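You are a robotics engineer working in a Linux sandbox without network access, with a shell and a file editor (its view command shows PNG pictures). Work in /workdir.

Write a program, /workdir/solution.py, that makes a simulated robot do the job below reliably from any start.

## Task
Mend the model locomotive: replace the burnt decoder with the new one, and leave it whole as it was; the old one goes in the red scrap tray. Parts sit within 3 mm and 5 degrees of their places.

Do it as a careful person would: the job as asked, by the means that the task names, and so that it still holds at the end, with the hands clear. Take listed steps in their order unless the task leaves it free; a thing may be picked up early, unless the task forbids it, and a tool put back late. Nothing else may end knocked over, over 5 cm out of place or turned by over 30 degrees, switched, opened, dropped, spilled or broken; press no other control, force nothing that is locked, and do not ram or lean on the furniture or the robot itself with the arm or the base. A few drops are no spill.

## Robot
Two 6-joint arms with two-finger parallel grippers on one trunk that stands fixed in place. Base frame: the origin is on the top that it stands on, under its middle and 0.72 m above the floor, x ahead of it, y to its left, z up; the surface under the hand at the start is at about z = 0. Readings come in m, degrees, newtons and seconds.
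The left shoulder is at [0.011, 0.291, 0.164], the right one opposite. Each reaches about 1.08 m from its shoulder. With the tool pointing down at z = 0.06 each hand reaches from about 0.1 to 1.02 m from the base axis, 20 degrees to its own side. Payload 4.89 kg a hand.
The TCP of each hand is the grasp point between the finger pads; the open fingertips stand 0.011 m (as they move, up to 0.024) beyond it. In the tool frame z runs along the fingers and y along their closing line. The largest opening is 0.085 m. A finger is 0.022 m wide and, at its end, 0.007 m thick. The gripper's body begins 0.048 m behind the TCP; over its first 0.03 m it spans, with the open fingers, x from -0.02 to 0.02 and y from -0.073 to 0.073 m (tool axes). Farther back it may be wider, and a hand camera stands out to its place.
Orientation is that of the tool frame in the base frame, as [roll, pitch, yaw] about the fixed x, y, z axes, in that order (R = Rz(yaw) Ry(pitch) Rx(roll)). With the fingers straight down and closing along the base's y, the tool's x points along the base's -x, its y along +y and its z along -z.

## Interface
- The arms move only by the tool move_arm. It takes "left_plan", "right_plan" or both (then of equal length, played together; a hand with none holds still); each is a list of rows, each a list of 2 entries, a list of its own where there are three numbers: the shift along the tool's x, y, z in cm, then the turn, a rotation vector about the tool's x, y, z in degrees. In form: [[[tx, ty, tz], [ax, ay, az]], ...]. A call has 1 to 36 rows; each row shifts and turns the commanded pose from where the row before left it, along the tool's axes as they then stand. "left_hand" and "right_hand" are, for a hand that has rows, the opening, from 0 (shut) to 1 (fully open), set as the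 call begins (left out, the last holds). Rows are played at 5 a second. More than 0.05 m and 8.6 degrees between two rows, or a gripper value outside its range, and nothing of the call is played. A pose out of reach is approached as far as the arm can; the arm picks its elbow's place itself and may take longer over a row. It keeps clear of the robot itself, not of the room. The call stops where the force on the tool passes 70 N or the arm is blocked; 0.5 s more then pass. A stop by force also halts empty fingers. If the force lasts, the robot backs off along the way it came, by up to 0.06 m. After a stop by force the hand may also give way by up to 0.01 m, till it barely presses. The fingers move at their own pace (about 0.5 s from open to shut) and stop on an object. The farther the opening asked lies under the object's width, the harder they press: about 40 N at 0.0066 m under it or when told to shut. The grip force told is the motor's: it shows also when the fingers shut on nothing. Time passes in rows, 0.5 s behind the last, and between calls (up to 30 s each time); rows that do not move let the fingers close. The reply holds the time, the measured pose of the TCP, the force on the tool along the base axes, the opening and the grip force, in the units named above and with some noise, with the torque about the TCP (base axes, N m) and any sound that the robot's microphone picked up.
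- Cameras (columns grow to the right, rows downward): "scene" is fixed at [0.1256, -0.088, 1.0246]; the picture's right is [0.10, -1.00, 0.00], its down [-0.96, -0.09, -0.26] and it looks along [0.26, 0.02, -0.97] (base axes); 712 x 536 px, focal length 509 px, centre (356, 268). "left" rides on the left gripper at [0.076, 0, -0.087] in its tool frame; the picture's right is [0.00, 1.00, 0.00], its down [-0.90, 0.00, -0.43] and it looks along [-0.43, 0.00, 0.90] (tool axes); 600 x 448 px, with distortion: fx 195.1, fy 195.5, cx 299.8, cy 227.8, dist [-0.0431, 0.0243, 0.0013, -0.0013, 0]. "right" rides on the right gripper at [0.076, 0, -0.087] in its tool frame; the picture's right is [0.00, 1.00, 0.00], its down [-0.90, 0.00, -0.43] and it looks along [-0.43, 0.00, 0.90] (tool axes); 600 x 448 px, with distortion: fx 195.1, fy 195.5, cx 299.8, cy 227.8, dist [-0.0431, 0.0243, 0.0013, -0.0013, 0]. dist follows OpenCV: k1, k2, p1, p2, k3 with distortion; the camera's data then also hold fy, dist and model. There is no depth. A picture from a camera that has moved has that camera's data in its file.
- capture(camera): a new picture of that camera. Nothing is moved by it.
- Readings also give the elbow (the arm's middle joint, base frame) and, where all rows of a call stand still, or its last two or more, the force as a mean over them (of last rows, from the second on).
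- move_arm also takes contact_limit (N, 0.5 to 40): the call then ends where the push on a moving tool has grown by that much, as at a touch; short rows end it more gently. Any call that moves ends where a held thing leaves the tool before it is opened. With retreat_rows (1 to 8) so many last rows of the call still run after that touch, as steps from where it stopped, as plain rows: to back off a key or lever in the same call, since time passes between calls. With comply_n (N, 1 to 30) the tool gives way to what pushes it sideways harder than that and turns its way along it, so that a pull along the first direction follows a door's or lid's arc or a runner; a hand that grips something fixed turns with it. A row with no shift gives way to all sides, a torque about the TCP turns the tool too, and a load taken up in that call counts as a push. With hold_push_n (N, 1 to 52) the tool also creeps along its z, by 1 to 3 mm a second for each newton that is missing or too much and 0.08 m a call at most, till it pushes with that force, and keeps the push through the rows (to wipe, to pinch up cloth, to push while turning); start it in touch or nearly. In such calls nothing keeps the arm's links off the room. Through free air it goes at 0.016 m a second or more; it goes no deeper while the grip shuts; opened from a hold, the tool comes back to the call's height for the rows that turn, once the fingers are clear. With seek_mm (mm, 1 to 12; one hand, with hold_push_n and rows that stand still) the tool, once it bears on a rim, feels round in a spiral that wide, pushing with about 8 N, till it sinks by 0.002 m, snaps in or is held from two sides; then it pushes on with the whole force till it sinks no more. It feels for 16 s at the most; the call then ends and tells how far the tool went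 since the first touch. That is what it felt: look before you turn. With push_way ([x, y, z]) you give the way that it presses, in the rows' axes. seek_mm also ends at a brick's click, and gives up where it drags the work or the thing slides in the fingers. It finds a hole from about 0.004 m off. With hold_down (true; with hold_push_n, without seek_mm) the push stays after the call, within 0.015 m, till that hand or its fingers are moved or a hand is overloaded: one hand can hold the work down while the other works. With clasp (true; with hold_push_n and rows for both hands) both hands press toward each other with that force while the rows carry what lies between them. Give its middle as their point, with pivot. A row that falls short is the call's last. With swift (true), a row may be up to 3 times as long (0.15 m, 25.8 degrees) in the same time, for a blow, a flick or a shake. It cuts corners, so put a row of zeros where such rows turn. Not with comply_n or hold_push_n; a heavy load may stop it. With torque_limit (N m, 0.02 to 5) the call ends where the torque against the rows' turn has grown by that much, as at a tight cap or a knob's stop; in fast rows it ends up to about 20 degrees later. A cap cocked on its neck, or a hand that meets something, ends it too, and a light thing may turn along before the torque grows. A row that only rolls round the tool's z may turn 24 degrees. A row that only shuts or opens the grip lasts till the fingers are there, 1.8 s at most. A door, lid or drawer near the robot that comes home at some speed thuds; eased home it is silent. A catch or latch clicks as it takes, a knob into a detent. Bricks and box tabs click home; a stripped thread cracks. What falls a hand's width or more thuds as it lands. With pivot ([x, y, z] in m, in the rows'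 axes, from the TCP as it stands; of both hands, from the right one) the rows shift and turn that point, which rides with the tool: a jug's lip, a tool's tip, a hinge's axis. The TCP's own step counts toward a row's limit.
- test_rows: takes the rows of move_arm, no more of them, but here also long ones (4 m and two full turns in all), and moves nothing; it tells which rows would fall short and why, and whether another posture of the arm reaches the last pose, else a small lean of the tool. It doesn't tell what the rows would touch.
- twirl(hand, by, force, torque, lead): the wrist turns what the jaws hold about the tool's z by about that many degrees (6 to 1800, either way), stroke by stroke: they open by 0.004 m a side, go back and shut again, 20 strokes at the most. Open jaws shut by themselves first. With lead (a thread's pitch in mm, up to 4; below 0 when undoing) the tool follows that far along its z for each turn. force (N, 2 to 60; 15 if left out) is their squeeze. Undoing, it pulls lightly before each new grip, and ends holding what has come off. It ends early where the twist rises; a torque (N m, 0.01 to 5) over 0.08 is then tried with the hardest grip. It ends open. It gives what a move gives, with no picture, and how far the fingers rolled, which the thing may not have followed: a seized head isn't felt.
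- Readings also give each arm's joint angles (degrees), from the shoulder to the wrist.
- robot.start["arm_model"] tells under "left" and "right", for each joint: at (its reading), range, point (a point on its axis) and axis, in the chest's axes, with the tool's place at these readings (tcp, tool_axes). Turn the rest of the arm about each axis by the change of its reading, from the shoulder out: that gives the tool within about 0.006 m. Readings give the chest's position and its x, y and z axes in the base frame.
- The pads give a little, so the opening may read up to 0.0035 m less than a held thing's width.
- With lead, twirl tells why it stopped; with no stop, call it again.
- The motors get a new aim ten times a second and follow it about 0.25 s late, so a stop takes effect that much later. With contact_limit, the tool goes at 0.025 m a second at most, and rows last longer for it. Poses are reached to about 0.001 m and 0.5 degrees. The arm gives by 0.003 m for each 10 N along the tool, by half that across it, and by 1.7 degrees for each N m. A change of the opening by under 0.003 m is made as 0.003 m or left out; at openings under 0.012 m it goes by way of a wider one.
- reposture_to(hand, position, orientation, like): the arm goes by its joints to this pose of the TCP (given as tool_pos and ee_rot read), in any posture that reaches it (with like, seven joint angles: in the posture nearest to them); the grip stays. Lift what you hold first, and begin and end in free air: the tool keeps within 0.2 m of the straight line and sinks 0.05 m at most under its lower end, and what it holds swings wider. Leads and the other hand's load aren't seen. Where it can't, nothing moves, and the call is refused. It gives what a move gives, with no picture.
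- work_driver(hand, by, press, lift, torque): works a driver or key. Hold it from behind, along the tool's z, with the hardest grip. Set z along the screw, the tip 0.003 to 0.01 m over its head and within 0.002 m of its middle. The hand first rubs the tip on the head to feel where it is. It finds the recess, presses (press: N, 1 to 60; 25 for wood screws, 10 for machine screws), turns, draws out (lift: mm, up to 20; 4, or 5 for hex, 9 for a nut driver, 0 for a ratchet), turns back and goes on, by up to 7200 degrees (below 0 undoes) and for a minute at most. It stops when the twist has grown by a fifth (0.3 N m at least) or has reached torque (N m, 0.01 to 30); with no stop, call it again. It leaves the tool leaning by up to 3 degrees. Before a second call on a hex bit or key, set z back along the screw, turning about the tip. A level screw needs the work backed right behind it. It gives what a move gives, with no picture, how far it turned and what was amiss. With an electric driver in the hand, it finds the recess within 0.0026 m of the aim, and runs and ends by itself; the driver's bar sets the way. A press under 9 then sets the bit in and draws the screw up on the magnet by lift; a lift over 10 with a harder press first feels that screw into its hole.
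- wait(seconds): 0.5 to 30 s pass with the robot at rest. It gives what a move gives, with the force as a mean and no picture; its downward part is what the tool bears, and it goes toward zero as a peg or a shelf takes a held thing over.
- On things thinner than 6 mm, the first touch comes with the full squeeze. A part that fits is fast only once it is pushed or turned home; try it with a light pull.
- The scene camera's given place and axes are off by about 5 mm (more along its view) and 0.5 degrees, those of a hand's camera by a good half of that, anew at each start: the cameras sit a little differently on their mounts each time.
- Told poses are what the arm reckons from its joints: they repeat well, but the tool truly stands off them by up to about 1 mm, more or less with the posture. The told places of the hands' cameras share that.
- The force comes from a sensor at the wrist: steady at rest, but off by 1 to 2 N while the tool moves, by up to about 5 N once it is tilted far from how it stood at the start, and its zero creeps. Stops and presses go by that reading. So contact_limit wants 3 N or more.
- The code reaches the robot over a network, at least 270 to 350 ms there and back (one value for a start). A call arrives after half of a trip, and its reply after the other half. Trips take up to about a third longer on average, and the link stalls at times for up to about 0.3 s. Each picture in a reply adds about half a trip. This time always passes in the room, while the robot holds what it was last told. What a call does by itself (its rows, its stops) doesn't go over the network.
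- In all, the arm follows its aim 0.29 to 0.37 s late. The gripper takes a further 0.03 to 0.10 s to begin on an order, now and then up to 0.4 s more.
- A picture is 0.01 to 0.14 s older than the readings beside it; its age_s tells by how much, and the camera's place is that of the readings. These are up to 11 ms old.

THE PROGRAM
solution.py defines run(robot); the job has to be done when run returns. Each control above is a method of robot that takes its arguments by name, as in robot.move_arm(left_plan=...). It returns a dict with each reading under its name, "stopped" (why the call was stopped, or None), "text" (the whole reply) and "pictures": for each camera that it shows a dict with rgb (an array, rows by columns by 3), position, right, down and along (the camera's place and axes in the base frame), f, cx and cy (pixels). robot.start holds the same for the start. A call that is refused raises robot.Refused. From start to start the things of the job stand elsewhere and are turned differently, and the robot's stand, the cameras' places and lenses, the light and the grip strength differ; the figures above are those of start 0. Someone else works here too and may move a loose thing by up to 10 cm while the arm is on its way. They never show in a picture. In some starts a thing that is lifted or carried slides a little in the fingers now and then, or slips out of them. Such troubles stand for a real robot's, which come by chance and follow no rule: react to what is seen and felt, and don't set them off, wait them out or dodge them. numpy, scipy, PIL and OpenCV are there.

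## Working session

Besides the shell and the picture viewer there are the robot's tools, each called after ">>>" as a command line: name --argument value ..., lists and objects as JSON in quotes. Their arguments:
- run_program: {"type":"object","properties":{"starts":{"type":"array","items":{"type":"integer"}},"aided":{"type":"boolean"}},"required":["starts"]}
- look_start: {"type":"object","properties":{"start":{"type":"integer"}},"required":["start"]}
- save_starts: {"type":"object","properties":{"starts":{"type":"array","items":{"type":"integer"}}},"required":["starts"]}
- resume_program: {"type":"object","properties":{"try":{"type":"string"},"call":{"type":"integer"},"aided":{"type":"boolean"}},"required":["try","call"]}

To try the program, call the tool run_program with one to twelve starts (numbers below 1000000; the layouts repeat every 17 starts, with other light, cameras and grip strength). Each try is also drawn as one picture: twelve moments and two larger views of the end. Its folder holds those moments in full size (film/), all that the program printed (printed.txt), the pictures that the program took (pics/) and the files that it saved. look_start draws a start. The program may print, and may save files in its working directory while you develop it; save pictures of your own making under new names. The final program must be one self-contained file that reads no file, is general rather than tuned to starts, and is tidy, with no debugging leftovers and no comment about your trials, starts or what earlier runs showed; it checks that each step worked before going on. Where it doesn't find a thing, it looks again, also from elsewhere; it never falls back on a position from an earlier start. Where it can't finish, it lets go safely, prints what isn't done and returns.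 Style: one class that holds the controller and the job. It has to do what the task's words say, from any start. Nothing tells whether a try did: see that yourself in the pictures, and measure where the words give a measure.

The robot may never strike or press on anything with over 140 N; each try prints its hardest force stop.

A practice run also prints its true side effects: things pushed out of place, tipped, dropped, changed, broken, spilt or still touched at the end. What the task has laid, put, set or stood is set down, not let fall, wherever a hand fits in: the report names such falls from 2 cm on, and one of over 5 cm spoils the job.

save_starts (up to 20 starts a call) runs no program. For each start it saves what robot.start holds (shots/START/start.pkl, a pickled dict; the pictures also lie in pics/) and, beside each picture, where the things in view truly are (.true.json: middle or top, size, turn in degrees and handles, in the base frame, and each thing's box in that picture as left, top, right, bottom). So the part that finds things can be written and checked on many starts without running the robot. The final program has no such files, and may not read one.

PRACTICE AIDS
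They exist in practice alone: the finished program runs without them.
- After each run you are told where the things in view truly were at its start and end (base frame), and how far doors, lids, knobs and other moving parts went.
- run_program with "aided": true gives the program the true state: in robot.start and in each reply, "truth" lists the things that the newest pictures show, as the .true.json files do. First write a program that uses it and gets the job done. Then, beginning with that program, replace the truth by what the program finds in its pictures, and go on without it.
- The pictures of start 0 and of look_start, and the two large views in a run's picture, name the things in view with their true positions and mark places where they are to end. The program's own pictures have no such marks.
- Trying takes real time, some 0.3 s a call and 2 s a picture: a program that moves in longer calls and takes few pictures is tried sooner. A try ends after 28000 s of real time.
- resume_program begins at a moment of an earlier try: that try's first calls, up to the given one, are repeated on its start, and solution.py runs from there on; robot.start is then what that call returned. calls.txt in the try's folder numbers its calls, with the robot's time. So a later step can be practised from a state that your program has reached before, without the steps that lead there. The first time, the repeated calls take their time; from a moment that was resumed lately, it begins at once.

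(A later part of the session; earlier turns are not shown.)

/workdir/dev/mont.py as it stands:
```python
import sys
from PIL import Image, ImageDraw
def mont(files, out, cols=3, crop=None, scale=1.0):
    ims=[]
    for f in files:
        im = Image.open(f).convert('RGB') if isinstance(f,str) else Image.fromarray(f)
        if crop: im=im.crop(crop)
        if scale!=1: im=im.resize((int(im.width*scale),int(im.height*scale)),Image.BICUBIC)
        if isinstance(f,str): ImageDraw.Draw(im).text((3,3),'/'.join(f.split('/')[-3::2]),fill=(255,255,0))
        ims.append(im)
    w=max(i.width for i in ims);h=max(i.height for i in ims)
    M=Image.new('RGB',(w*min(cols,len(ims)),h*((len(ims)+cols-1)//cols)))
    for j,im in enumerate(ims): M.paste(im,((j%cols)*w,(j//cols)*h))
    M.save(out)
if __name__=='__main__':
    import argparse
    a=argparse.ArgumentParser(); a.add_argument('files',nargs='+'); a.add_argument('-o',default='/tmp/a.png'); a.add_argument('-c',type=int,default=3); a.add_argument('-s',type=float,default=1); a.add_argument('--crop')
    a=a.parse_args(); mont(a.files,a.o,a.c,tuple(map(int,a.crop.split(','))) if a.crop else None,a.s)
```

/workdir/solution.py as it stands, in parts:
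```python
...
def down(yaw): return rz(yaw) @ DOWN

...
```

View /tmp/a.png

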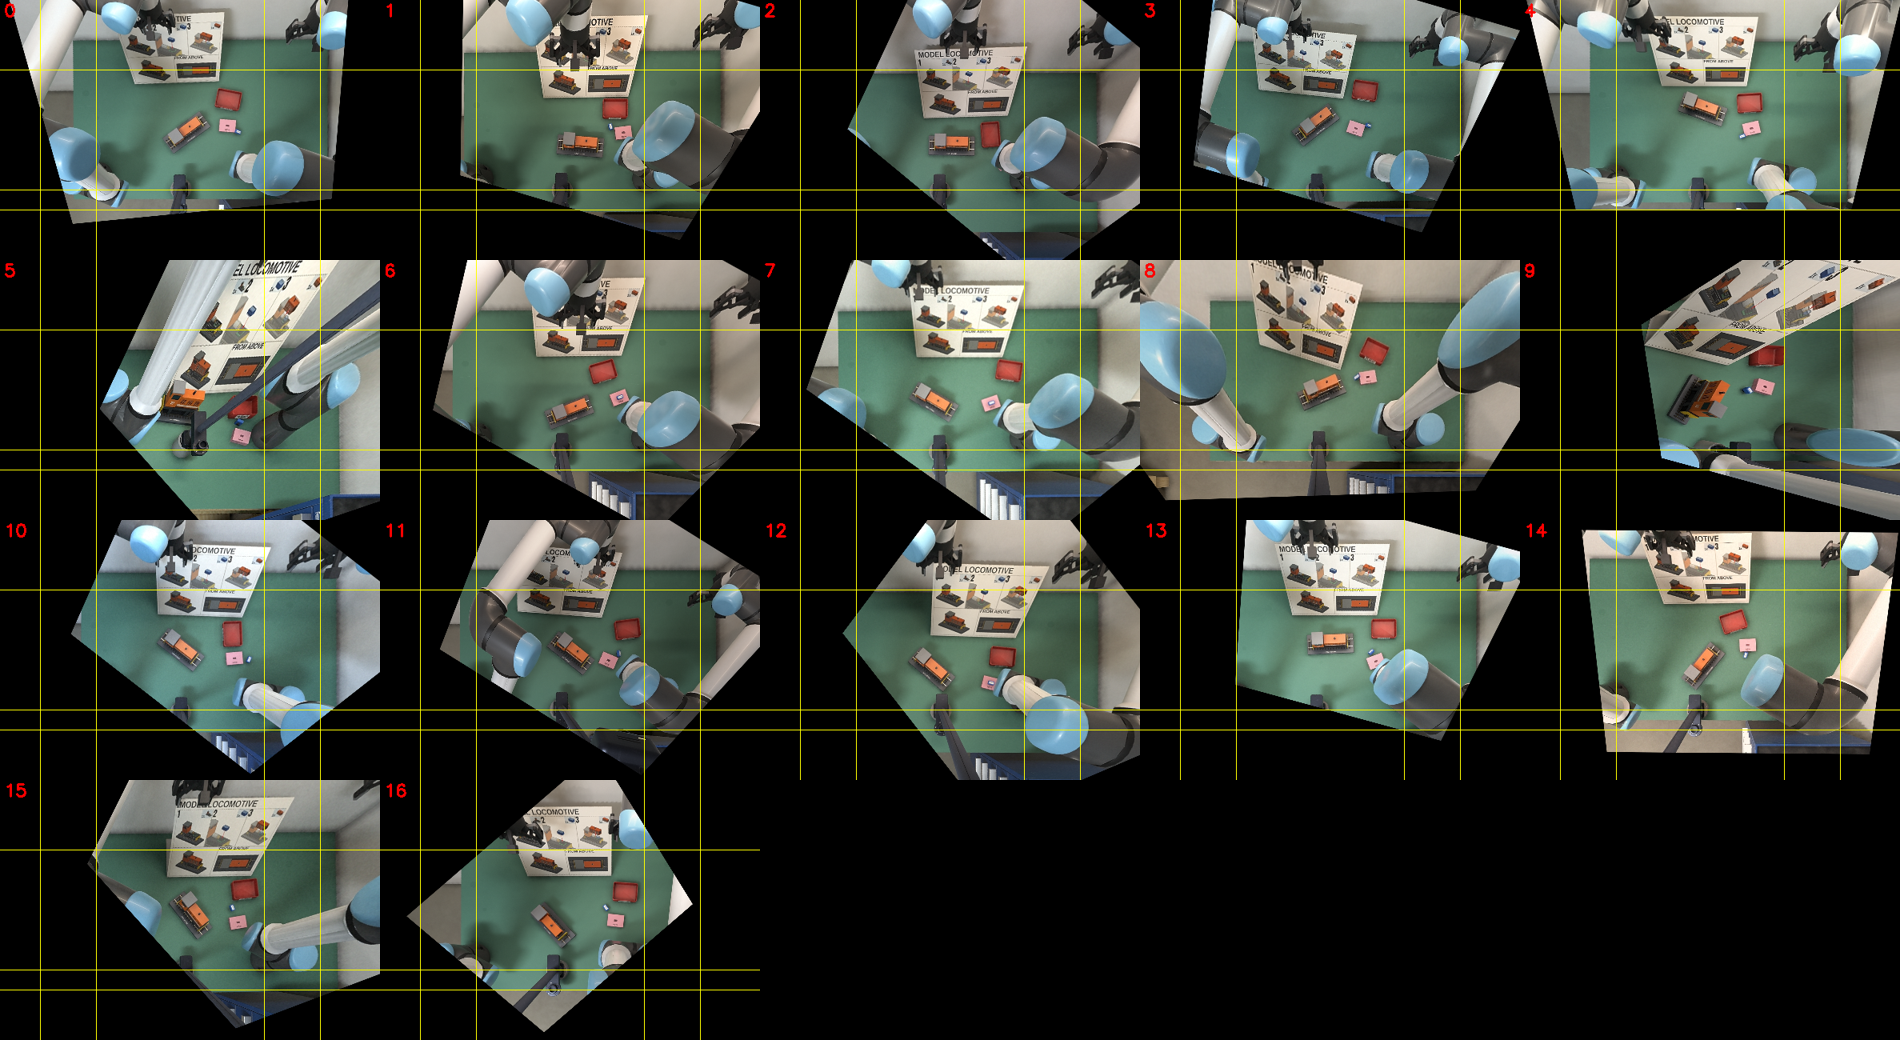

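```bash
cd /workdir && cat > dev/motion.py <<'EOF'
import numpy as np
import cv2
from scipy.spatial.transform import Rotation

MM = 0.001
X, Y, Z = np.eye(3)


def turned(vector):
    """Rotation matrix of a rotation vector in degrees."""
    return cv2.Rodrigues(np.radians(np.asarray(vector, float)))[0]


def turn_of(matrix):
    """Rotation vector, in degrees, of a rotation matrix."""
    return Rotation.from_matrix(matrix[:3, :3]).as_rotvec(degrees=True)


def frame(place=(0, 0, 0), axes=np.eye(3)):
    pose = np.eye(4)
    pose[:3, :3], pose[:3, 3] = axes, place
    return pose


def inverse(pose):
    return frame(-pose[:3, :3].T @ pose[:3, 3], pose[:3, :3].T)


def carried(pose, points):
    return np.asarray(points) @ pose[:3, :3].T + pose[:3, 3]


def raised(pose, height):
    return frame(Z * height) @ pose


def heading(pose):
    return np.degrees(np.arctan2(pose[1, 0], pose[0, 0]))


def wrapped(angle):
    return (angle + 180) % 360 - 180


def pointing_down(yaw, lean=0):
    """Tool axes with the camera looking toward yaw; a positive lean lifts the camera."""
    return turned(Z * yaw) @ turned(Y * (180 + lean))


def boxes(*limits):
    """Boxes from (x0, x1, y0, y1, z0, z1) in mm, as an array [box, low or high, axis] in m."""
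    return np.array(limits, float).reshape(-1, 3, 2).transpose(0, 2, 1) * MM


MAST = boxes((-110, 75, -50, 50, 0, 130), (-60, 25, -35, 35, 0, 1200))


class Trouble(Exception):
    """A step did not go as planned."""


class Motion:
    def __init__(self, robot):
        self.robot = robot
        self.state = robot.start
        self.arms = robot.start["arm_model"]
        self.chest = frame(self.state["chest position"], np.array(self.state["chest axes"]).T)
        self.obstacles = {"mast": (np.eye(4), MAST)}
        self.idle_arm = self.arm_spheres("right", self.joints("right"))

    # Kinematics and clearance

    def tool(self, hand="left"):
        axes = Rotation.from_euler("xyz", self.state[hand + "_ee_rot"], degrees=True).as_matrix()
        return frame(self.state[hand + "_tool_pos"], axes)

    def joints(self, hand="left"):
        return np.array(self.state[hand + "_joint angles"], float)

    def chain(self, hand, angles):
        """The joints' points and axes and the tool's pose at these joint angles."""
        arm, pose, points, axes = self.arms[hand], self.chest, [], []
        for point, axis, change in zip(np.array(arm["point"]), np.array(arm["axis"]), angles - arm["at"]):
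            points.append(carried(pose, point))
            axes.append(pose[:3, :3] @ axis)
            turn = turned(axis * change)
            pose = pose @ frame(point - turn @ point, turn)
        return np.array(points), np.array(axes), pose @ frame(arm["tcp"], np.array(arm["tool_axes"]).T)

    def solve(self, goal, angles):
        """The left arm's joint angles, next to the given ones, that reach a pose; None if there are none."""
        for _ in range(25):
            points, axes, tool = self.chain("left", angles)
            miss = np.r_[goal[:3, 3] - tool[:3, 3], 0.3 * np.radians(turn_of(goal @ inverse(tool)))]
            if np.linalg.norm(miss) < 1.5 * MM:
                return angles
            jacobian = np.c_[np.cross(axes, tool[:3, 3] - points), 0.3 * axes]
            step = np.degrees(jacobian @ np.linalg.solve(jacobian.T @ jacobian + 1e-4 * np.eye(6), miss))
            angles = angles + step * min(1, 30 / np.abs(step).max())
        return None

    def arm_spheres(self, hand, angles):
        """Spheres (x, y, z, radius) that cover the arm down to the gripper's body."""
        points, axes, tool = self.chain(hand, angles)
        base, shoulder, _, elbow, wrist1, wrist2, wrist3 = points
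        knuckle = elbow + axes[1] * ((shoulder - elbow) @ axes[1])
        links = [(base * [1, 1, 0], base, 0.075), (base, base + 1.15 * (shoulder - base), 0.065),
                 (shoulder, knuckle, 0.06), (knuckle, elbow, 0.065), (elbow, wrist1, 0.05),
                 (wrist1 + 0.15 * (wrist1 - wrist2), wrist2, 0.045), (wrist2, wrist3, 0.045),
                 (wrist3 - 0.02 * tool[:3, 2], carried(tool, -0.105 * Z), 0.045)]
        return np.array([np.r_[point, radius] for a, b, radius in links
                         for point in np.linspace(a, b, 2 + int(np.linalg.norm(b - a) / 0.04))])

    @staticmethod
    def reach_of_tips(opening):
        """How far the fingertips stand beyond the TCP; they advance as they shut."""
        return np.sqrt(0.057 ** 2 - (opening / 2 - 0.0055) ** 2) - 0.0324

    def hand_spheres(self, opening):
        """Spheres in the tool frame that cover fingers, knuckles and camera."""
        tip, pad = self.reach_of_tips(opening), opening / 2
        finger = [(x, pad + 0.0035, tip - back, 0.0035) for x in (-0.0075, 0, 0.0075) for back in (0.0035, 0.011, 0.019)]
        finger += [(x, pad + 0.008, tip - back, 0.009) for x in (-0.005, 0.005) for back in (0.031, 0.043)]
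        finger += [(0, pad * 0.7 + 0.026, tip - 0.06, 0.018), (0, pad * 0.35 + 0.04, -0.068, 0.022)]
        body = [(0, 0, -0.068, 0.022), (0.076, 0, -0.098, 0.032), (0.045, 0, -0.12, 0.025)]
        return np.vstack([finger, np.array(finger) * [1, -1, 1, 1], body])

    def gap(self, spheres, ignore=()):
        """For each sphere, the distance to the nearest known thing."""
        centres = spheres[:, :3]
        gaps = [centres[:, 2] if "mat" not in ignore else np.ones(len(centres)),
                (np.linalg.norm(centres[:, None] - self.idle_arm[:, :3], axis=2) - self.idle_arm[:, 3]).min(1)]
        for name, (pose, parts) in self.obstacles.items():
            if name not in ignore:
                local = carried(inverse(pose), centres)[:, None]
                out = np.maximum(parts[:, 0] - local, local - parts[:, 1])
                gaps.append((np.linalg.norm(np.maximum(out, 0), axis=2) + np.minimum(out.max(2), 0)).min(1))
        return np.min(gaps, 0) - spheres[:, 3]

    def room(self, pose, angles, hand, margin, ignore=()):
        """The room left, beyond the margin, around the left arm and the hand's spheres; negative if there is none."""
        ranges = np.array(self.arms["left"]["range"])[[0, 1, 3, 4, 5, 6]]
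        bent = angles[[0, 1, 3, 4, 5, 6]]
        if np.any(bent < ranges[:, 0] + 4) or np.any(bent > ranges[:, 1] - 4) or bent[1] < -25 or not 20 < bent[4] < 160:
            return -1.0
        arm = self.gap(self.arm_spheres("left", angles)[12:], ignore).min() - 0.012
        return min(arm, self.gap(np.c_[carried(pose, hand[:, :3]), hand[:, 3]], ignore).min() - margin)

    def posture(self, pose):
        """The left arm's joint angles at a pose, in its usual posture."""
        base = carried(self.chest, self.arms["left"]["point"][0])
        swing = -np.degrees(np.arctan2(pose[1, 3] - base[1], pose[0, 3] - base[0])) - 12
        roll = wrapped(heading(pose) + 180 + swing)
        angles = self.solve(pose, np.array([swing, 10, 0, 105, 115, 90, roll]))
        return None if angles is None else np.r_[angles[:6], wrapped(angles[6])]

    def fits(self, pose, hand, margin, ignore=()):
        angles = self.posture(pose)
        return angles is not None and self.room(pose, angles, hand, margin, ignore) > 0

    # Motion

    @staticmethod
    def between(start, goal, step=0.035, winding=0):
        """Poses along a straight line; winding adds whole turns about the vertical."""
        change = goal[:3, :3] @ start[:3, :3].T
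        x, y, z, w = Rotation.from_matrix(change).as_quat()
        spin = wrapped(2 * np.degrees(np.arctan2(z, w))) + 360 * winding
        tilt = turn_of(turned(-Z * spin) @ change)
        shift = goal[:3, 3] - start[:3, 3]
        count = 1 + int(max(np.linalg.norm(shift) / step, np.hypot(spin, np.linalg.norm(tilt)) / 7.5))
        return [frame(start[:3, 3] + shift * t, turned(Z * spin * t) @ turned(tilt * t) @ start[:3, :3])
                for t in np.arange(1, count + 1) / count]

    def play(self, poses, hand="left", opening=None, **options):
        """Leads the tool through the poses and returns why it stopped early, or None."""
        steps = [inverse(a) @ b for a, b in zip([self.tool(hand)] + poses, poses)]
        rows = [[(step[:3, 3] * 100).tolist(), turn_of(step).tolist()] for step in steps]
        if opening is not None:
            options[hand + "_hand"] = float(np.clip(opening / 0.085, 0, 1))
        for first in range(0, len(rows), 36):
            self.state = self.robot.move_arm(**{hand + "_plan": rows[first:first + 36]}, **options)
            if self.state["stopped"]:
                return self.state["stopped"]
        return None

    def slide(self, goal, step=0.015, **options):
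        return self.play(self.between(self.tool(), goal, step) + [goal] * 2, **options)

    def settle(self, goal):
        """Comes to a pose in free air, to within a fraction of a millimetre."""
        for _ in range(3):
            miss = inverse(self.tool()) @ goal
            if np.linalg.norm(miss[:3, 3]) < 0.25 * MM and np.linalg.norm(turn_of(miss)) < 0.25:
                return
            if self.slide(goal):
                raise Trouble("the arm was stopped: " + self.state["stopped"])

    def route(self, goal, hand, step):
        """The lowest clear way to a pose: up, across and down. None if there is none."""
        start, final = self.tool(), self.posture(goal)
        if final is None:
            return None
        margin = 0.01
        allowed = min(0, self.room(start, self.joints(), hand, margin), self.room(goal, final, hand, margin)) - MM
        for rise in (0, 0.02, 0.04, 0.07, 0.1, 0.14, 0.2, 0.28):
            height = max(start[2, 3], goal[2, 3]) + rise
            up, over = raised(start, height - start[2, 3]), raised(goal, height - goal[2, 3])
            for inward in (0, 0.08, 0.16):
                for winding in (0, 1, -1):
                    across = self.between(up, over, step, winding)
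                    bulge = np.sin(np.pi * np.arange(1, len(across) + 1) / len(across))
                    if inward * np.pi / len(across) > 0.03:
                        continue
                    across = [frame(-X * inward * share) @ pose for pose, share in zip(across, bulge)]
                    poses = self.between(start, up, step) + [up] + across + [over] + self.between(over, goal, step)
                    angles = self.joints()
                    for pose in poses:
                        angles = self.solve(pose, angles)
                        if angles is None or self.room(pose, angles, hand, margin) < max(allowed, -0.5):
                            break
                    else:
                        return poses + [goal] * 2
        return None

    def travel(self, goal, opening=None, load=np.zeros((0, 4))):
        width = self.state["left_gripper_width"] if opening is None else opening
        poses = self.route(goal, np.vstack([self.hand_spheres(width), load]), 0.025 if len(load) else 0.035)
        if poses is None:
            raise Trouble("there is no clear way for the arm")
        if self.play(poses, opening=opening):
            raise Trouble("the arm was stopped: " + self.state["stopped"])

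    def park_idle_arm(self):
        """Stands the right arm upright and turns its shoulder away from the work."""
        start = self.joints("right")
        upright = np.array([start[0], -8, 0, 26, 18, 90, start[6]])
        away = np.r_[-140, upright[1:]]
        way = np.vstack([np.linspace(start, upright, 18), np.linspace(upright, away, 18)])
        poses = [self.chain("right", angles)[2] for angles in way]
        offset = inverse(poses[0]) @ self.tool("right")
        self.play([pose @ offset for pose in poses], "right")
        self.idle_arm = self.arm_spheres("right", self.joints("right"))
EOF
cat > dev/e4.py <<'EOF'
import pickle
class Rec:
    """Development wrapper: logs calls and truth."""
    def __init__(s, r): s.r=r; s.start=r.start; s.Refused=r.Refused; s.log=[]; s.truth={}; s.tag=''; s.state=r.start; s.take(r.start)
    def take(s, rep):
        t=rep.get('truth')
        if t:
            for x in (t['things'] if isinstance(t,dict) else t):
                o=s.truth.get(x['name'])
                if o and 'centre' in x and np.linalg.norm(np.subtract(o['centre'],x['centre']))>0.0025: print('   MOVED',x['name'],o['centre'],o['yaw'],'->',x['centre'],x['yaw'],x['tilt'])
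                s.truth[x['name']]=x
    def __getattr__(s, n):
        def f(**kw):
            rep=getattr(s.r,n)(**kw); s.take(rep)
            if 'left_tool_pos' in rep:
                s.state=rep
                extra=[l[:200] for l in rep['text'].split('\n') if not l.startswith(('left','right','chest','time_s','truth'))]
                if extra: print('   ',rep['time_s'],extra)
            if n=='capture': s.log.append(dict(tag=s.tag,cam=kw['camera'],pic=rep['pictures'][kw['camera']],read={k:v for k,v in s.state.items() if k not in('pictures','arm_model','text','truth')},truth=dict(s.truth)))
            return rep
        return f
CAM=np.array([0.076,0,-0.087])
def run(robot):
    r=Rec(robot); m=Motion(r); T=r.truth
    def tp(n,dz=None):
        c=np.array(T[n]['centre']); 
        if dz is not None: c[2]=dz
        return frame(c,turned(Z*T[n]['yaw']))
    def obst():
        m.obstacles['leaflet']=(tp('locomotive leaflet',0),boxes(*[(-212,212,-97+i*19,110,0,33.5*(i+1)) for i in range(8)]))
        m.obstacles['loco']=(tp('locomotive chassis',0),boxes((-115,115,-48,48,0,12),(-95,95,-29,29,0,56),(-78,-24,-28,28,0,111),(-24,73,-20,20,0,101)))
        m.obstacles['tray']=(tp('red scrap tray',0),boxes((-60,60,-45,45,0,26)))
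    def snap(tag):
        r.tag=tag; r.capture(camera='left')
    def look(target,yaw,lean,dist,tag,aim=0.2,load=np.zeros((0,4))):
        for dy in (0,15,-15,30,-30):
            R=pointing_down(yaw+dy,lean); al=R@np.array([-aim,0,1]); al/=np.linalg.norm(al)
            P=frame(np.array(target)-al*dist-R@CAM,R)
            if m.fits(P,m.hand_spheres(0.085),0.008):
                try: m.travel(P,load=load)
                except Trouble as e: print(tag,e); continue
                snap(tag); return
        print('no view',tag)
    def grip(w): m.play([m.tool()]*4,opening=w)
    try:
        obst()
        m.park_idle_arm(); print('parked',m.joints('right'),m.state['stopped'])
        m.slide(raised(m.tool(),0.38-m.tool()[2,3]),0.035)
        m.travel(frame((0.33,-0.1,0.38),pointing_down(0,-15))); snap('over'); obst()
        r.tag='scene'; r.capture(camera='scene')
        L=tp('locomotive chassis',0); yaw=heading(L)
        for dy,lean,dist in ((180,0,0.22),(90,10,0.16),(0,0,0.22),(-90,10,0.16),(0,0,0.14)):
            look(carried(L,(0.0,0,0.085)),yaw+dy,lean,dist,'cal')
        obst(); H=tp('engine hood'); yaw=heading(H)
        G=frame(H[:3,3]*[1,1,0]+Z*0.088,pointing_down(yaw))
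        m.travel(raised(G,0.05),0.06); snap('hoodhover'); m.slide(G); m.settle(G); snap('athood'); grip(0)
        m.slide(raised(G,0.008),0.002); print('hood pull',m.state['left_ft_force'])
        m.slide(raised(G,0.075),0.01); snap('hoodheld')
        spot=np.array([max(0.27,L[0,3]),L[1,3]+0.21,0.036])
        Pk=frame(spot,pointing_down(-30))
        m.slide(raised(Pk,0.127),0.025); snap('hoodheld'); m.slide(raised(Pk,0.008)); snap('hoodheld')
        m.slide(raised(Pk,-0.004),0.001,contact_limit=4); print('hood down',m.tool()[:3,3]); grip(0.07)
        m.slide(raised(Pk,0.06),opening=0.085)
        m.obstacles['hood']=(frame(spot*[1,1,0],turned(Z*-30)),boxes((-49,49,-20,20,0,49)))
        look(spot*[1,1,0.5],-30,0,0.17,'hoodmat'); look(spot*[1,1,0.5],-110,15,0.17,'hoodmat')
        L=tp('locomotive chassis',0); yaw=heading(L)
        look(carried(L,(0.03,0,0.06)),yaw+90,0,0.16,'open'); look(carried(L,(0.03,0,0.06)),yaw,0,0.16,'open')
        L=tp('locomotive chassis',0); yaw=heading(L); print(T['burnt decoder'],T['locomotive chassis'])
        G=frame(np.array(T['burnt decoder']['centre'])+Z*0.023,pointing_down(yaw))
        m.travel(raised(G,0.05),0.034); m.slide(raised(G,0.025)); snap('oldhover'); m.slide(G); m.settle(G); snap('atold'); grip(0)
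        m.slide(raised(G,0.012),0.002); print('old pull',m.state['left_ft_force']); snap('oldheld')
        m.slide(raised(G,0.07),0.01); snap('oldheld'); obst()
        tr=tp('red scrap tray',0); ld=np.array([[0,0,0.023,0.018]])
        for lean,y in ((0,-90),(0,-45),(20,90),(20,180)):
            P=frame(tr[:3,3]+Z*0.075,pointing_down(y,lean))
            if m.fits(raised(P,-0.04),m.hand_spheres(0.02),0,['tray']): break
        print('tray',lean,y)
        m.travel(P,load=ld); snap('tray'); 
        m.slide(raised(P,-0.03)); m.slide(raised(P,-0.045),0.001,contact_limit=4); print('old down',m.tool()[:3,3]); grip(0.034); m.slide(P); m.slide(raised(P,0.04),opening=0.085); snap('intray')
        if 'new decoder' not in T: m.travel(frame((0.25,-0.2,0.25),pointing_down(-70))); snap('find')
        n=np.array(T['new decoder']['centre'])
        look(n,-60,0,0.2,'new'); n=np.array(T['new decoder']['centre'])
        look(n,-60,-15,0.13,'new',0.3); look(n,30,-15,0.13,'new',0.3); look(n,-150,-15,0.13,'new',0.3); look(n,-150,25,0.11,'new',0.3)
        L=tp('locomotive chassis',0); yaw=heading(L)
        for dy,dist in ((90,0.13),(0,0.13)): look(carried(L,(0.047,0,0.06)),yaw+dy,0,dist,'socket',0.3)
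    finally:
        pickle.dump(r.log,open('log.pkl','wb'))
EOF
cat dev/motion.py dev/e4.py > solution.py
python3 - <<'EOF'
import pickle,sys,time,numpy as np
sys.path.insert(0,'/workdir/dev')
from motion import *
class R: start=pickle.load(open('/workdir/shots/5/start.pkl','rb'))
m=Motion(R)
print(m.chain('left',m.joints())[2][:3,3], m.tool()[:3,3])
print(np.round(m.arm_spheres('left',m.joints()),2)[8:24])
print(m.posture(frame((0.2941,-0.0451,0.1601),pointing_down(-54))))
print(Rotation.from_matrix(pointing_down(0,25)).as_euler('xyz',degrees=True), pointing_down(0,25)@[0.076,0,-0.087])
t=time.time(); p=m.route(frame((0.25,-0.2,0.15),pointing_down(170,20)),m.hand_spheres(0.085),0.035); print(len(p),time.time()-t)
for h in ('right',):
    s=m.joints(h); up=np.array([s[0],-8,0,26,18,90,s[6]]); print(m.chain(h,up)[2].round(2)); print(m.chain(h,np.r_[-140,up[1:]])[2].round(2))
    way = np.vstack([np.linspace(s, up, 18), np.linspace(up, np.r_[-140,up[1:]], 18)])
    P=[m.chain(h,a)[2] for a in way]; print(max(np.linalg.norm(a[:3,3]-b[:3,3]) for a,b in zip(P,P[1:])), max(np.linalg.norm(turn_of(inverse(a)@b)) for a,b in zip(P,P[1:])))
EOF
```

```text
[ 0.38814873 -0.00970142  0.27769703] [ 0.3884 -0.0097  0.2783]
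[[ 0.01  0.36  0.16  0.06]
 [-0.01  0.33  0.16  0.06]
 [-0.04  0.3   0.16  0.06]
 [-0.03  0.31  0.16  0.06]
 [-0.02  0.31  0.2   0.06]
 [-0.02  0.31  0.24  0.06]
 [-0.02  0.31  0.28  0.06]
 [-0.01  0.3   0.32  0.06]
 [-0.01  0.3   0.36  0.06]
 [-0.01  0.3   0.39  0.06]
 [-0.01  0.3   0.43  0.06]
 [-0.    0.29  0.47  0.06]
 [-0.    0.29  0.51  0.06]
 [ 0.    0.29  0.55  0.06]
 [ 0.    0.29  0.59  0.06]
 [ 0.    0.29  0.59  0.06]]
[ 48.37976272   7.64623628   0.         110.16788159 117.82153409
  89.99227115  -5.63726249]
[180. -25. 180.] [-0.0321116   0.          0.11096777]
35 0.11557292938232422
[[-1.   -0.   -0.    0.27]
 [-0.    1.    0.   -0.38]
 [ 0.    0.   -1.    0.72]
 [ 0.    0.    0.    1.  ]]
[[ 0.35  0.93  0.    0.02]
 [ 0.93 -0.35 -0.   -0.63]
 [ 0.    0.   -1.    0.72]
 [ 0.    0.    0.    1.  ]]
0.030926429092625222 6.5176470588235444
```

```bash
cd /workdir && sed -i "s/m.travel(frame((0.33,-0.1,0.38),pointing_down(0,-15))); snap('over'); obst()/m.travel(frame((0.36,-0.08,0.38),pointing_down(0,0))); snap('over'); obst(); m.travel(frame((0.25,-0.18,0.33),pointing_down(0,10))); snap('over')/" dev/e4.py && cat dev/motion.py dev/e4.py > solution.py
```

```text
(no output)
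```

>>> run_program --starts '[5,8]' --aided true

```text
start 5: the program crashed; ended at 74 s after 35 calls; force stops 0; side effects: none; picture: runs/006_start5/film.png
truly, at the start (base frame, m): locomotive chassis middle [0.169, 0.039, 0.056], turned -98.0 degrees; new decoder middle [0.114, -0.274, 0.009], turned 64.0 degrees; engine hood middle [0.165, 0.015, 0.077], turned -98.0 degrees; loco scrap top [0.186, -0.288, 0.004], turned -91.0 degrees; locomotive leaflet middle [0.364, -0.127, 0.133], turned -87.0 degrees; red scrap tray middle [0.186, -0.288, 0.013], turned -91.0 degrees
truly, at the end (base frame, m): locomotive chassis middle [0.168, 0.039, 0.056], turned -98.0 degrees; new decoder middle [0.114, -0.274, 0.009], turned 64.0 degrees; engine hood middle [0.27, 0.249, 0.025], turned -30.0 degrees; burnt decoder middle [0.162, -0.008, 0.064], turned -98.0 degrees; loco scrap top [0.186, -0.288, 0.004], turned -91.0 degrees; locomotive leaflet middle [0.364, -0.127, 0.133], turned -87.0 degrees
.032] -30.0 0
    65.7 ['the right wrist leant on something, up to 8 N', 'hardest press of base, trunk or arm so far: 32 N', 'stops so far: 1']
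   MOVED engine hood [0.27, 0.249, 0.032] -30.0 -> [0.27, 0.249, 0.025] -30.0 0
    69.2 ['the right wrist leant on something, up to 8 N', 'hardest press of base, trunk or arm so far: 32 N', 'stops so far: 1', "stopped in row 11 (left hand): the force on the tool changed by as much as was asked; the commanded pose now lies on the row's line, as far along as the tool got"]
hood down [0.2707 0.2487 0.0366]
    71.1 ['the right wrist leant on something, up to 7 N', 'hardest press of base, trunk or arm so far: 32 N', 'stops so far: 1']
    73.3 ['the right wrist leant on something, up to 10 N', 'hardest press of base, trunk or arm so far: 32 N', 'stops so far: 1']
hoodmat there is no clear way for the arm
hoodmat there is no clear way for the arm
hoodmat there is no clear way for the arm
hoodmat there is no clear way for the arm
hoodmat there is no clear way for the arm
no view hoodmat
hoodmat there is no clear way for the arm
hoodmat there is no clear way for the arm
hoodmat there is no clear way for the arm
hoodmat there is no clear way for the arm
hoodmat there is no clear way for the arm
no view hoodmat
open there is no clear way for the arm
open there is no clear way for the arm
open there is no clear way for the arm
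no view open
open there is no clear way for the arm
open there is no clear way for the arm
open there is no clear way for the arm
open there is no clear way for the arm
open there is no clear way for the arm
no view open
{'name': 'burnt decoder', 'centre': [0.162, -0.008, 0.064], 'size': [0.03, 0.018, 0.018], 'yaw': -98.0, 'tilt': 0, 'foot_top_z': [0.055, 0.073]} {'name': 'locomotive chassis', 'centre': [0.168, 0.039, 0.056], 'size': [0.23, 0.096, 0.111], 'yaw': -98.0, 'tilt': 0, 'foot_top_z': [0.0, 0.111]}
Traceback (most recent call last):
  File "solution.py", line 313, in run
    m.travel(raised(G,0.05),0.034); m.slide(raised(G,0.025)); snap('oldhover'); m.slide(G); m.settle(G); snap('atold'); grip(0)
    ~~~~~~~~^^^^^^^^^^^^^^^^^^^^^^
  File "solution.py", line 230, in travel
    raise Trouble("there is no clear way for the arm")
<run_path>.Trouble: there is no clear way for the arm

start 8: the program ran to its end; ended at 174 s after 76 calls; force stops 0; side effects: none; picture: runs/006_start8/film.png
truly, at the start (base frame, m): locomotive chassis middle [0.285, -0.013, 0.056], turned -67.0 degrees; new decoder middle [0.361, -0.189, 0.011], turned 115.0 degrees; engine hood middle [0.295, -0.035, 0.077], turned -67.0 degrees; loco scrap top [0.485, -0.272, 0.004], turned -116.0 degrees; locomotive leaflet middle [0.554, 0.066, 0.133], turned -107.0 degrees; red scrap tray middle [0.485, -0.272, 0.013], turned -116.0 degrees
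truly, at the end (base frame, m): locomotive chassis middle [0.285, -0.013, 0.056], turned -67.0 degrees; new decoder middle [0.361, -0.189, 0.011], turned 115.0 degrees; engine hood middle [0.286, 0.197, 0.025], turned -30.0 degrees; burnt decoder middle [0.496, -0.272, 0.013], turned -180.0 degrees; loco scrap top [0.485, -0.272, 0.004], turned -116.0 degrees; decoder holder middle [0.361, -0.242, 0.006], turned -80.0 degrees; red scrap tray middle [0.485, -0.272, 0.013], turned -116.0 degrees; locomotive leaflet middle [0.554, 0.066, 0.133], turned -107.0 degrees
.197, 0.03] -30.0 -> [0.286, 0.197, 0.025] -30.0 0
    75.6 ['head pan, tilt: [1.8, 56.6]', "stopped in row 9 (left hand): the force on the tool changed by as much as was asked; the commanded pose now lies on the row's line, as far along as the tool got"]
hood down [0.2853 0.1968 0.0391]
    77.9 ['head pan, tilt: [1.8, 56.6]']
    80.1 ['head pan, tilt: [1.8, 56.6]']
    82.7 ['head pan, tilt: [1.8, 56.6]']
    87.7 ['head pan, tilt: [1.8, 56.6]']
    94.5 ['head pan, tilt: [1.8, 56.6]']
    100.0 ['head pan, tilt: [1.8, 56.6]']
{'name': 'burnt decoder', 'centre': [0.304, -0.056, 0.064], 'size': [0.03, 0.018, 0.018], 'yaw': -67.0, 'tilt': 0, 'foot_top_z': [0.055, 0.073]} {'name': 'locomotive chassis', 'centre': [0.285, -0.013, 0.056], 'size': [0.23, 0.096, 0.111], 'yaw': -67.0, 'tilt': 0, 'foot_top_z': [0.0, 0.111]}
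    103.0 ['head pan, tilt: [1.8, 56.6]']
    104.8 ['head pan, tilt: [1.8, 56.6]']
    107.1 ['head pan, tilt: [1.8, 56.6]']
    108.7 ['head pan, tilt: [1.8, 56.6]']
    110.3 ['head pan, tilt: [1.8, 56.6]']
    111.9 ['head pan, tilt: [1.8, 56.6]']
    114.5 ['head pan, tilt: [1.8, 56.6]', 'heard: pop']
   MOVED burnt decoder [0.304, -0.056, 0.064] -67.0 -> [0.304, -0.056, 0.077] -67.0 0
    117.3 ['head pan, tilt: [1.8, 56.6]']
old pull [0.7, -0.2, -1.1]
   MOVED burnt decoder [0.304, -0.056, 0.077] -67.0 -> [0.304, -0.056, 0.135] -66.0 0
    120.4 ['head pan, tilt: [1.8, 56.6]']
tray 20 180
   MOVED burnt decoder [0.304, -0.056, 0.135] -66.0 -> [0.493, -0.273, 0.056] -180.0 20
    126.9 ['head pan, tilt: [1.8, 56.6]']
   MOVED burnt decoder [0.493, -0.273, 0.056] -180.0 -> [0.493, -0.272, 0.021] 180.0 20
    129.5 ['head pan, tilt: [1.8, 56.6]']
   MOVED burnt decoder [0.493, -0.272, 0.021] 180.0 -> [0.493, -0.272, 0.015] -180.0 20
    132.7 ['head pan, tilt: [1.8, 56.6]', "stopped in row 12 (left hand): the force on the tool changed by as much as was asked; the commanded pose now lies on the row's line, as far along as the tool got"]
old down [ 0.4851 -0.2722  0.0379]
   MOVED burnt decoder [0.493, -0.272, 0.015] -180.0 -> [0.496, -0.272, 0.013] -180.0 0
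    134.7 ['head pan, tilt: [1.8, 56.6]']
    136.7 ['head pan, tilt: [1.8, 56.6]']
    138.8 ['head pan, tilt: [1.8, 56.6]']
    144.9 ['head pan, tilt: [1.8, 56.6]']
    148.2 ['head pan, tilt: [1.8, 56.6]']
    153.6 ['head pan, tilt: [1.8, 56.6]']
    161.4 ['head pan, tilt: [1.8, 56.6]']
no view new
    168.7 ['head pan, tilt: [1.8, 56.6]']
    173.5 ['head pan, tilt: [1.8, 56.6]']
```

```bash
cd /workdir; for d in runs/00[67]*; do echo $d; cut -c1-200 $d/printed.txt; done
```

```text
runs/006_start5
    3.0 ['the right wrist leant on something, up to 45 N', 'hardest press of base, trunk or arm so far: 32 N', 'stops so far: 1', 'stopped in row 12 (right hand): the arm was blocked (hand on somethin
parked [-29.3 -19.6   0.   67.8  47.8  89.8 -29.4] stopped in row 12 (right hand): the arm was blocked (hand on something outside); the commanded pose is now the measured one
    5.0 ['the right wrist leant on something, up to 11 N', 'hardest press of base, trunk or arm so far: 32 N', 'stops so far: 1']
    7.9 ['the right wrist leant on something, up to 11 N', 'hardest press of base, trunk or arm so far: 32 N', 'stops so far: 1']
    11.8 ['the right wrist leant on something, up to 13 N', 'hardest press of base, trunk or arm so far: 32 N', 'stops so far: 1']
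    18.1 ['the right wrist leant on something, up to 17 N', 'hardest press of base, trunk or arm so far: 32 N', 'stops so far: 1']
    23.6 ['the right wrist leant on something, up to 8 N', 'hardest press of base, trunk or arm so far: 32 N', 'stops so far: 1']
    29.1 ['the right wrist leant on something, up to 9 N', 'hardest press of base, trunk or arm so far: 32 N', 'stops so far: 1']
    34.6 ['the right wrist leant on something, up to 9 N', 'hardest press of base, trunk or arm so far: 32 N', 'stops so far: 1']
    40.2 ['the right wrist leant on something, up to 10 N', 'hardest press of base, trunk or arm so far: 32 N', 'stops so far: 1']
    43.0 ['the right wrist leant on something, up to 11 N', 'hardest press of base, trunk or arm so far: 32 N', 'stops so far: 1']
    45.7 ['the right wrist leant on something, up to 9 N', 'hardest press of base, trunk or arm so far: 32 N', 'stops so far: 1']
    47.3 ['the right wrist leant on something, up to 8 N', 'hardest press of base, trunk or arm so far: 32 N', 'stops so far: 1']
    48.8 ['the right wrist leant on something, up to 8 N', 'hardest press of base, trunk or arm so far: 32 N', 'stops so far: 1']
    50.4 ['the right wrist leant on something, up to 8 N', 'hardest press of base, trunk or arm so far: 32 N', 'stops so far: 1']
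    53.1 ['the right wrist leant on something, up to 8 N', 'heard: pop', 'hardest press of base, trunk or arm so far: 32 N', 'stops so far: 1']
   MOVED engine hood [0.165, 0.015, 0.077] -98.0 -> [0.165, 0.015, 0.083] -98.0 0
    55.3 ['the right wrist leant on something, up to 8 N', 'hardest press of base, trunk or arm so far: 32 N', 'stops so far: 1']
hood pull [0.2, 0.0, -0.5]
   MOVED engine hood [0.165, 0.015, 0.083] -98.0 -> [0.165, 0.015, 0.151] -98.0 0
    58.0 ['the right wrist leant on something, up to 9 N', 'hardest press of base, trunk or arm so far: 32 N', 'stops so far: 1']
   MOVED engine hood [0.165, 0.015, 0.151] -98.0 -> [0.27, 0.249, 0.149] -30.0 0
    62.2 ['the right wrist leant on something, up to 11 N', 'hardest press of base, trunk or arm so far: 32 N', 'stops so far: 1']
   MOVED engine hood [0.27, 0.249, 0.149] -30.0 -> [0.27, 0.249, 0.032] -30.0 0
    65.7 ['the right wrist leant on something, up to 8 N', 'hardest press of base, trunk or arm so far: 32 N', 'stops so far: 1']
   MOVED engine hood [0.27, 0.249, 0.032] -30.0 -> [0.27, 0.249, 0.025] -30.0 0
    69.2 ['the right wrist leant on something, up to 8 N', 'hardest press of base, trunk or arm so far: 32 N', 'stops so far: 1', "stopped in row 11 (left hand): the force on the tool changed by as mu
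hood down [0.2707 0.2487 0.0366]
    71.1 ['the right wrist leant on something, up to 7 N', 'hardest press of base, trunk or arm so far: 32 N', 'stops so far: 1']
    73.3 ['the right wrist leant on something, up to 10 N', 'hardest press of base, trunk or arm so far: 32 N', 'stops so far: 1']
hoodmat there is no clear way for the arm
hoodmat there is no clear way for the arm
hoodmat there is no clear way for the arm
hoodmat there is no clear way for the arm
hoodmat there is no clear way for the arm
no view hoodmat
hoodmat there is no clear way for the arm
hoodmat there is no clear way for the arm
hoodmat there is no clear way for the arm
hoodmat there is no clear way for the arm
hoodmat there is no clear way for the arm
no view hoodmat
open there is no clear way for the arm
open there is no clear way for the arm
open there is no clear way for the arm
no view open
open there is no clear way for the arm
open there is no clear way for the arm
open there is no clear way for the arm
open there is no clear way for the arm
open there is no clear way for the arm
no view open
{'name': 'burnt decoder', 'centre': [0.162, -0.008, 0.064], 'size': [0.03, 0.018, 0.018], 'yaw': -98.0, 'tilt': 0, 'foot_top_z': [0.055, 0.073]} {'name': 'locomotive chassis', 'centre': [0.168, 0.039,
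Traceback (most recent call last):
  File "solution.py", line 313, in run
    m.travel(raised(G,0.05),0.034); m.slide(raised(G,0.025)); snap('oldhover'); m.slide(G); m.settle(G); snap('atold'); grip(0)
    ~~~~~~~~^^^^^^^^^^^^^^^^^^^^^^
  File "solution.py", line 230, in travel
    raise Trouble("there is no clear way for the arm")
<run_path>.Trouble: there is no clear way for the arm
runs/006_start8
    8.3 ['head pan, tilt: [1.8, 56.6]']
parked [-140.7   -8.     0.    25.7   17.6   89.5  -17.3] None
    10.3 ['head pan, tilt: [1.8, 56.6]']
    13.9 ['head pan, tilt: [1.8, 56.6]']
    17.9 ['head pan, tilt: [1.8, 56.6]']
    24.9 ['head pan, tilt: [1.8, 56.6]']
    30.4 ['head pan, tilt: [1.8, 56.6]']
    36.0 ['head pan, tilt: [1.8, 56.6]']
    41.5 ['head pan, tilt: [1.8, 56.6]']
    47.0 ['head pan, tilt: [1.8, 56.6]']
    50.0 ['head pan, tilt: [1.8, 56.6]']
    52.6 ['head pan, tilt: [1.8, 56.6]']
    54.2 ['head pan, tilt: [1.8, 56.6]']
    55.8 ['head pan, tilt: [1.8, 56.6]']
    57.5 ['head pan, tilt: [1.8, 56.6]']
    60.2 ['head pan, tilt: [1.8, 56.6]', 'heard: pop']
   MOVED engine hood [0.295, -0.035, 0.077] -67.0 -> [0.295, -0.036, 0.084] -66.0 0
    62.4 ['head pan, tilt: [1.8, 56.6]']
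hood pull [0.9, -0.7, -0.6]
   MOVED engine hood [0.295, -0.036, 0.084] -66.0 -> [0.295, -0.036, 0.151] -66.0 0
    65.2 ['head pan, tilt: [1.8, 56.6]']
   MOVED engine hood [0.295, -0.036, 0.151] -66.0 -> [0.286, 0.196, 0.151] -30.0 0
    69.0 ['head pan, tilt: [1.8, 56.6]']
   MOVED engine hood [0.286, 0.196, 0.151] -30.0 -> [0.286, 0.197, 0.03] -30.0 0
    72.5 ['head pan, tilt: [1.8, 56.6]']
   MOVED engine hood [0.286, 0.197, 0.03] -30.0 -> [0.286, 0.197, 0.025] -30.0 0
    75.6 ['head pan, tilt: [1.8, 56.6]', "stopped in row 9 (left hand): the force on the tool changed by as much as was asked; the commanded pose now lies on the row's line, as far along as the tool g
hood down [0.2853 0.1968 0.0391]
    77.9 ['head pan, tilt: [1.8, 56.6]']
    80.1 ['head pan, tilt: [1.8, 56.6]']
    82.7 ['head pan, tilt: [1.8, 56.6]']
    87.7 ['head pan, tilt: [1.8, 56.6]']
    94.5 ['head pan, tilt: [1.8, 56.6]']
    100.0 ['head pan, tilt: [1.8, 56.6]']
{'name': 'burnt decoder', 'centre': [0.304, -0.056, 0.064], 'size': [0.03, 0.018, 0.018], 'yaw': -67.0, 'tilt': 0, 'foot_top_z': [0.055, 0.073]} {'name': 'locomotive chassis', 'centre': [0.285, -0.013
    103.0 ['head pan, tilt: [1.8, 56.6]']
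    104.8 ['head pan, tilt: [1.8, 56.6]']
    107.1 ['head pan, tilt: [1.8, 56.6]']
    108.7 ['head pan, tilt: [1.8, 56.6]']
    110.3 ['head pan, tilt: [1.8, 56.6]']
    111.9 ['head pan, tilt: [1.8, 56.6]']
    114.5 ['head pan, tilt: [1.8, 56.6]', 'heard: pop']
   MOVED burnt decoder [0.304, -0.056, 0.064] -67.0 -> [0.304, -0.056, 0.077] -67.0 0
    117.3 ['head pan, tilt: [1.8, 56.6]']
old pull [0.7, -0.2, -1.1]
   MOVED burnt decoder [0.304, -0.056, 0.077] -67.0 -> [0.304, -0.056, 0.135] -66.0 0
    120.4 ['head pan, tilt: [1.8, 56.6]']
tray 20 180
   MOVED burnt decoder [0.304, -0.056, 0.135] -66.0 -> [0.493, -0.273, 0.056] -180.0 20
    126.9 ['head pan, tilt: [1.8, 56.6]']
   MOVED burnt decoder [0.493, -0.273, 0.056] -180.0 -> [0.493, -0.272, 0.021] 180.0 20
    129.5 ['head pan, tilt: [1.8, 56.6]']
   MOVED burnt decoder [0.493, -0.272, 0.021] 180.0 -> [0.493, -0.272, 0.015] -180.0 20
    132.7 ['head pan, tilt: [1.8, 56.6]', "stopped in row 12 (left hand): the force on the tool changed by as much as was asked; the commanded pose now lies on the row's line, as far along as the tool
old down [ 0.4851 -0.2722  0.0379]
   MOVED burnt decoder [0.493, -0.272, 0.015] -180.0 -> [0.496, -0.272, 0.013] -180.0 0
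    134.7 ['head pan, tilt: [1.8, 56.6]']
    136.7 ['head pan, tilt: [1.8, 56.6]']
    138.8 ['head pan, tilt: [1.8, 56.6]']
    144.9 ['head pan, tilt: [1.8, 56.6]']
    148.2 ['head pan, tilt: [1.8, 56.6]']
    153.6 ['head pan, tilt: [1.8, 56.6]']
    161.4 ['head pan, tilt: [1.8, 56.6]']
no view new
    168.7 ['head pan, tilt: [1.8, 56.6]']
    173.5 ['head pan, tilt: [1.8, 56.6]']
```

```bash
cd /workdir; ls runs/006_start5/film runs/006_start5/pics/*.png | tr '\n' ' '; python3 dev/mont.py runs/006_start5/film/00* runs/006_start5/film/01* runs/006_start5/pics/005_left.png runs/006_start5/pics/008_left.png -c 2;  python3 - <<'EOF'
import pickle,sys,time,numpy as np
sys.path.insert(0,'/workdir/dev')
from motion import *
class R: start=pickle.load(open('/workdir/shots/5/start.pkl','rb'))
m=Motion(R); print(m.joints('right'))
p,a,t=m.chain('right',np.array([-29.3,-19.6,0,67.8,47.8,89.8,-29.4])); print(p.round(3),t[:3,3])
for i in range(17):
    d=pickle.load(open(f'/workdir/shots/{i}/start.pkl','rb')); print(i,list(d['pictures']),d['pictures']['scene']['position'], d['right_joint angles'], [k for k in d if 'head' in k])
EOF
```

```text
runs/006_start5/pics/000_left.png runs/006_start5/pics/000_right.png runs/006_start5/pics/000_scene.png runs/006_start5/pics/005_left.png runs/006_start5/pics/008_left.png runs/006_start5/pics/009_scene.png runs/006_start5/pics/012_left.png runs/006_start5/pics/015_left.png runs/006_start5/pics/018_left.png runs/006_start5/pics/021_left.png runs/006_start5/pics/024_left.png runs/006_start5/pics/026_left.png runs/006_start5/pics/032_left.png runs/006_start5/pics/038_left.png runs/006_start5/pics/040_left.png runs/006_start5/pics/043_left.png  runs/006_start5/film: 00_0s.png 01_5s.png 02_13s.png 03_18s.png 04_24s.png 05_29s.png 06_40s.png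 07_46s.png 08_51s.png 09_58s.png 10_71s.png 11_74s.png [-29.2 -31.6   0.  113.5  81.9  90.  -29.2]
[[ 0.06  -0.42   0.164]
 [ 0.128 -0.3    0.164]
 [ 0.128 -0.3    0.164]
 [-0.061 -0.344  0.564]
 [ 0.194 -0.487  0.826]
 [ 0.256 -0.376  0.826]
 [ 0.343 -0.424  0.725]] [ 0.34236699 -0.42355326  0.5827223 ]
0 ['scene', 'right', 'left'] [ 0.1256 -0.088   1.0246] [-19.3, -0.8, 0.0, 97.8, 96.9, 90.0, -19.5] []
1 ['scene', 'right', 'left'] [-0.0587 -0.0574  0.9637] [-31.0, -11.6, 0.0, 106.2, 94.7, 90.0, -31.1] []
2 ['scene', 'right', 'left'] [-0.0317 -0.0336  1.0137] [-30.6, -11.3, 0.0, 105.6, 94.4, 90.1, -30.6] []
3 ['scene', 'right', 'left'] [-0.0538  0.0666  1.3097] [-14.6, -10.8, 0.0, 101.8, 91.0, 90.1, -14.6] []
4 ['scene', 'right', 'left'] [ 0.1205 -0.0671  1.0138] [-13.7, -14.1, 0.0, 99.4, 85.4, 90.1, -13.8] []
5 ['scene', 'right', 'left'] [-0.6226  0.607   0.7938] [-29.2, -31.6, 0.0, 113.5, 81.9, 90.0, -29.2] []
6 ['scene', 'right', 'left'] [-0.0218  0.0354  0.9858] [-35.3, -18.4, 0.0, 105.4, 87.1, 90.0, -35.3] []
7 ['scene', 'right', 'left'] [0.028  0.0113 1.0352] [-32.7, -6.2, 0.0, 94.4, 88.3, 90.0, -32.7] []
8 ['scene', 'right', 'left'] [-0.0876  0.0022  0.8487] [-16.6, 3.2, 0.0, 83.1, 86.2, 90.0, -16.6] ['head pan, tilt']
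9 ['scene', 'right', 'left'] [0.2139 0.775  0.5121] [-6.7, 8.5, 0.0, 82.0, 90.4, 90.0, -6.7] []
10 ['scene', 'right', 'left'] [0.091  0.0522 0.9545] [-11.6, -11.5, 0.0, 98.4, 86.9, 90.0, -11.6] []
11 ['scene', 'right', 'left'] [-0.0751  0.14    1.3044] [-39.8, -24.8, 0.0, 116.2, 91.5, 90.0, -39.7] []
12 ['scene', 'right', 'left'] [-0.0414  0.0732  0.9784] [-16.8, -23.1, 0.0, 107.2, 84.1, 89.9, -16.9] []
13 ['scene', 'right', 'left'] [ 0.0575 -0.1077  0.9854] [-36.9, -11.0, 0.0, 105.2, 94.3, 90.0, -37.0] []
14 ['scene', 'right', 'left'] [ 0.0905 -0.1927  1.0641] [-29.7, -5.4, 0.0, 95.6, 90.2, 90.0, -29.7] []
15 ['scene', 'right', 'left'] [0.0265 0.1982 0.9112] [-27.9, 0.5, 0.0, 90.3, 90.9, 90.0, -27.9] []
16 ['scene', 'right', 'left'] [ 0.059  -0.2493  1.0107] [-5.7, -14.4, 0.0, 101.7, 87.3, 90.0, -5.7] []
```

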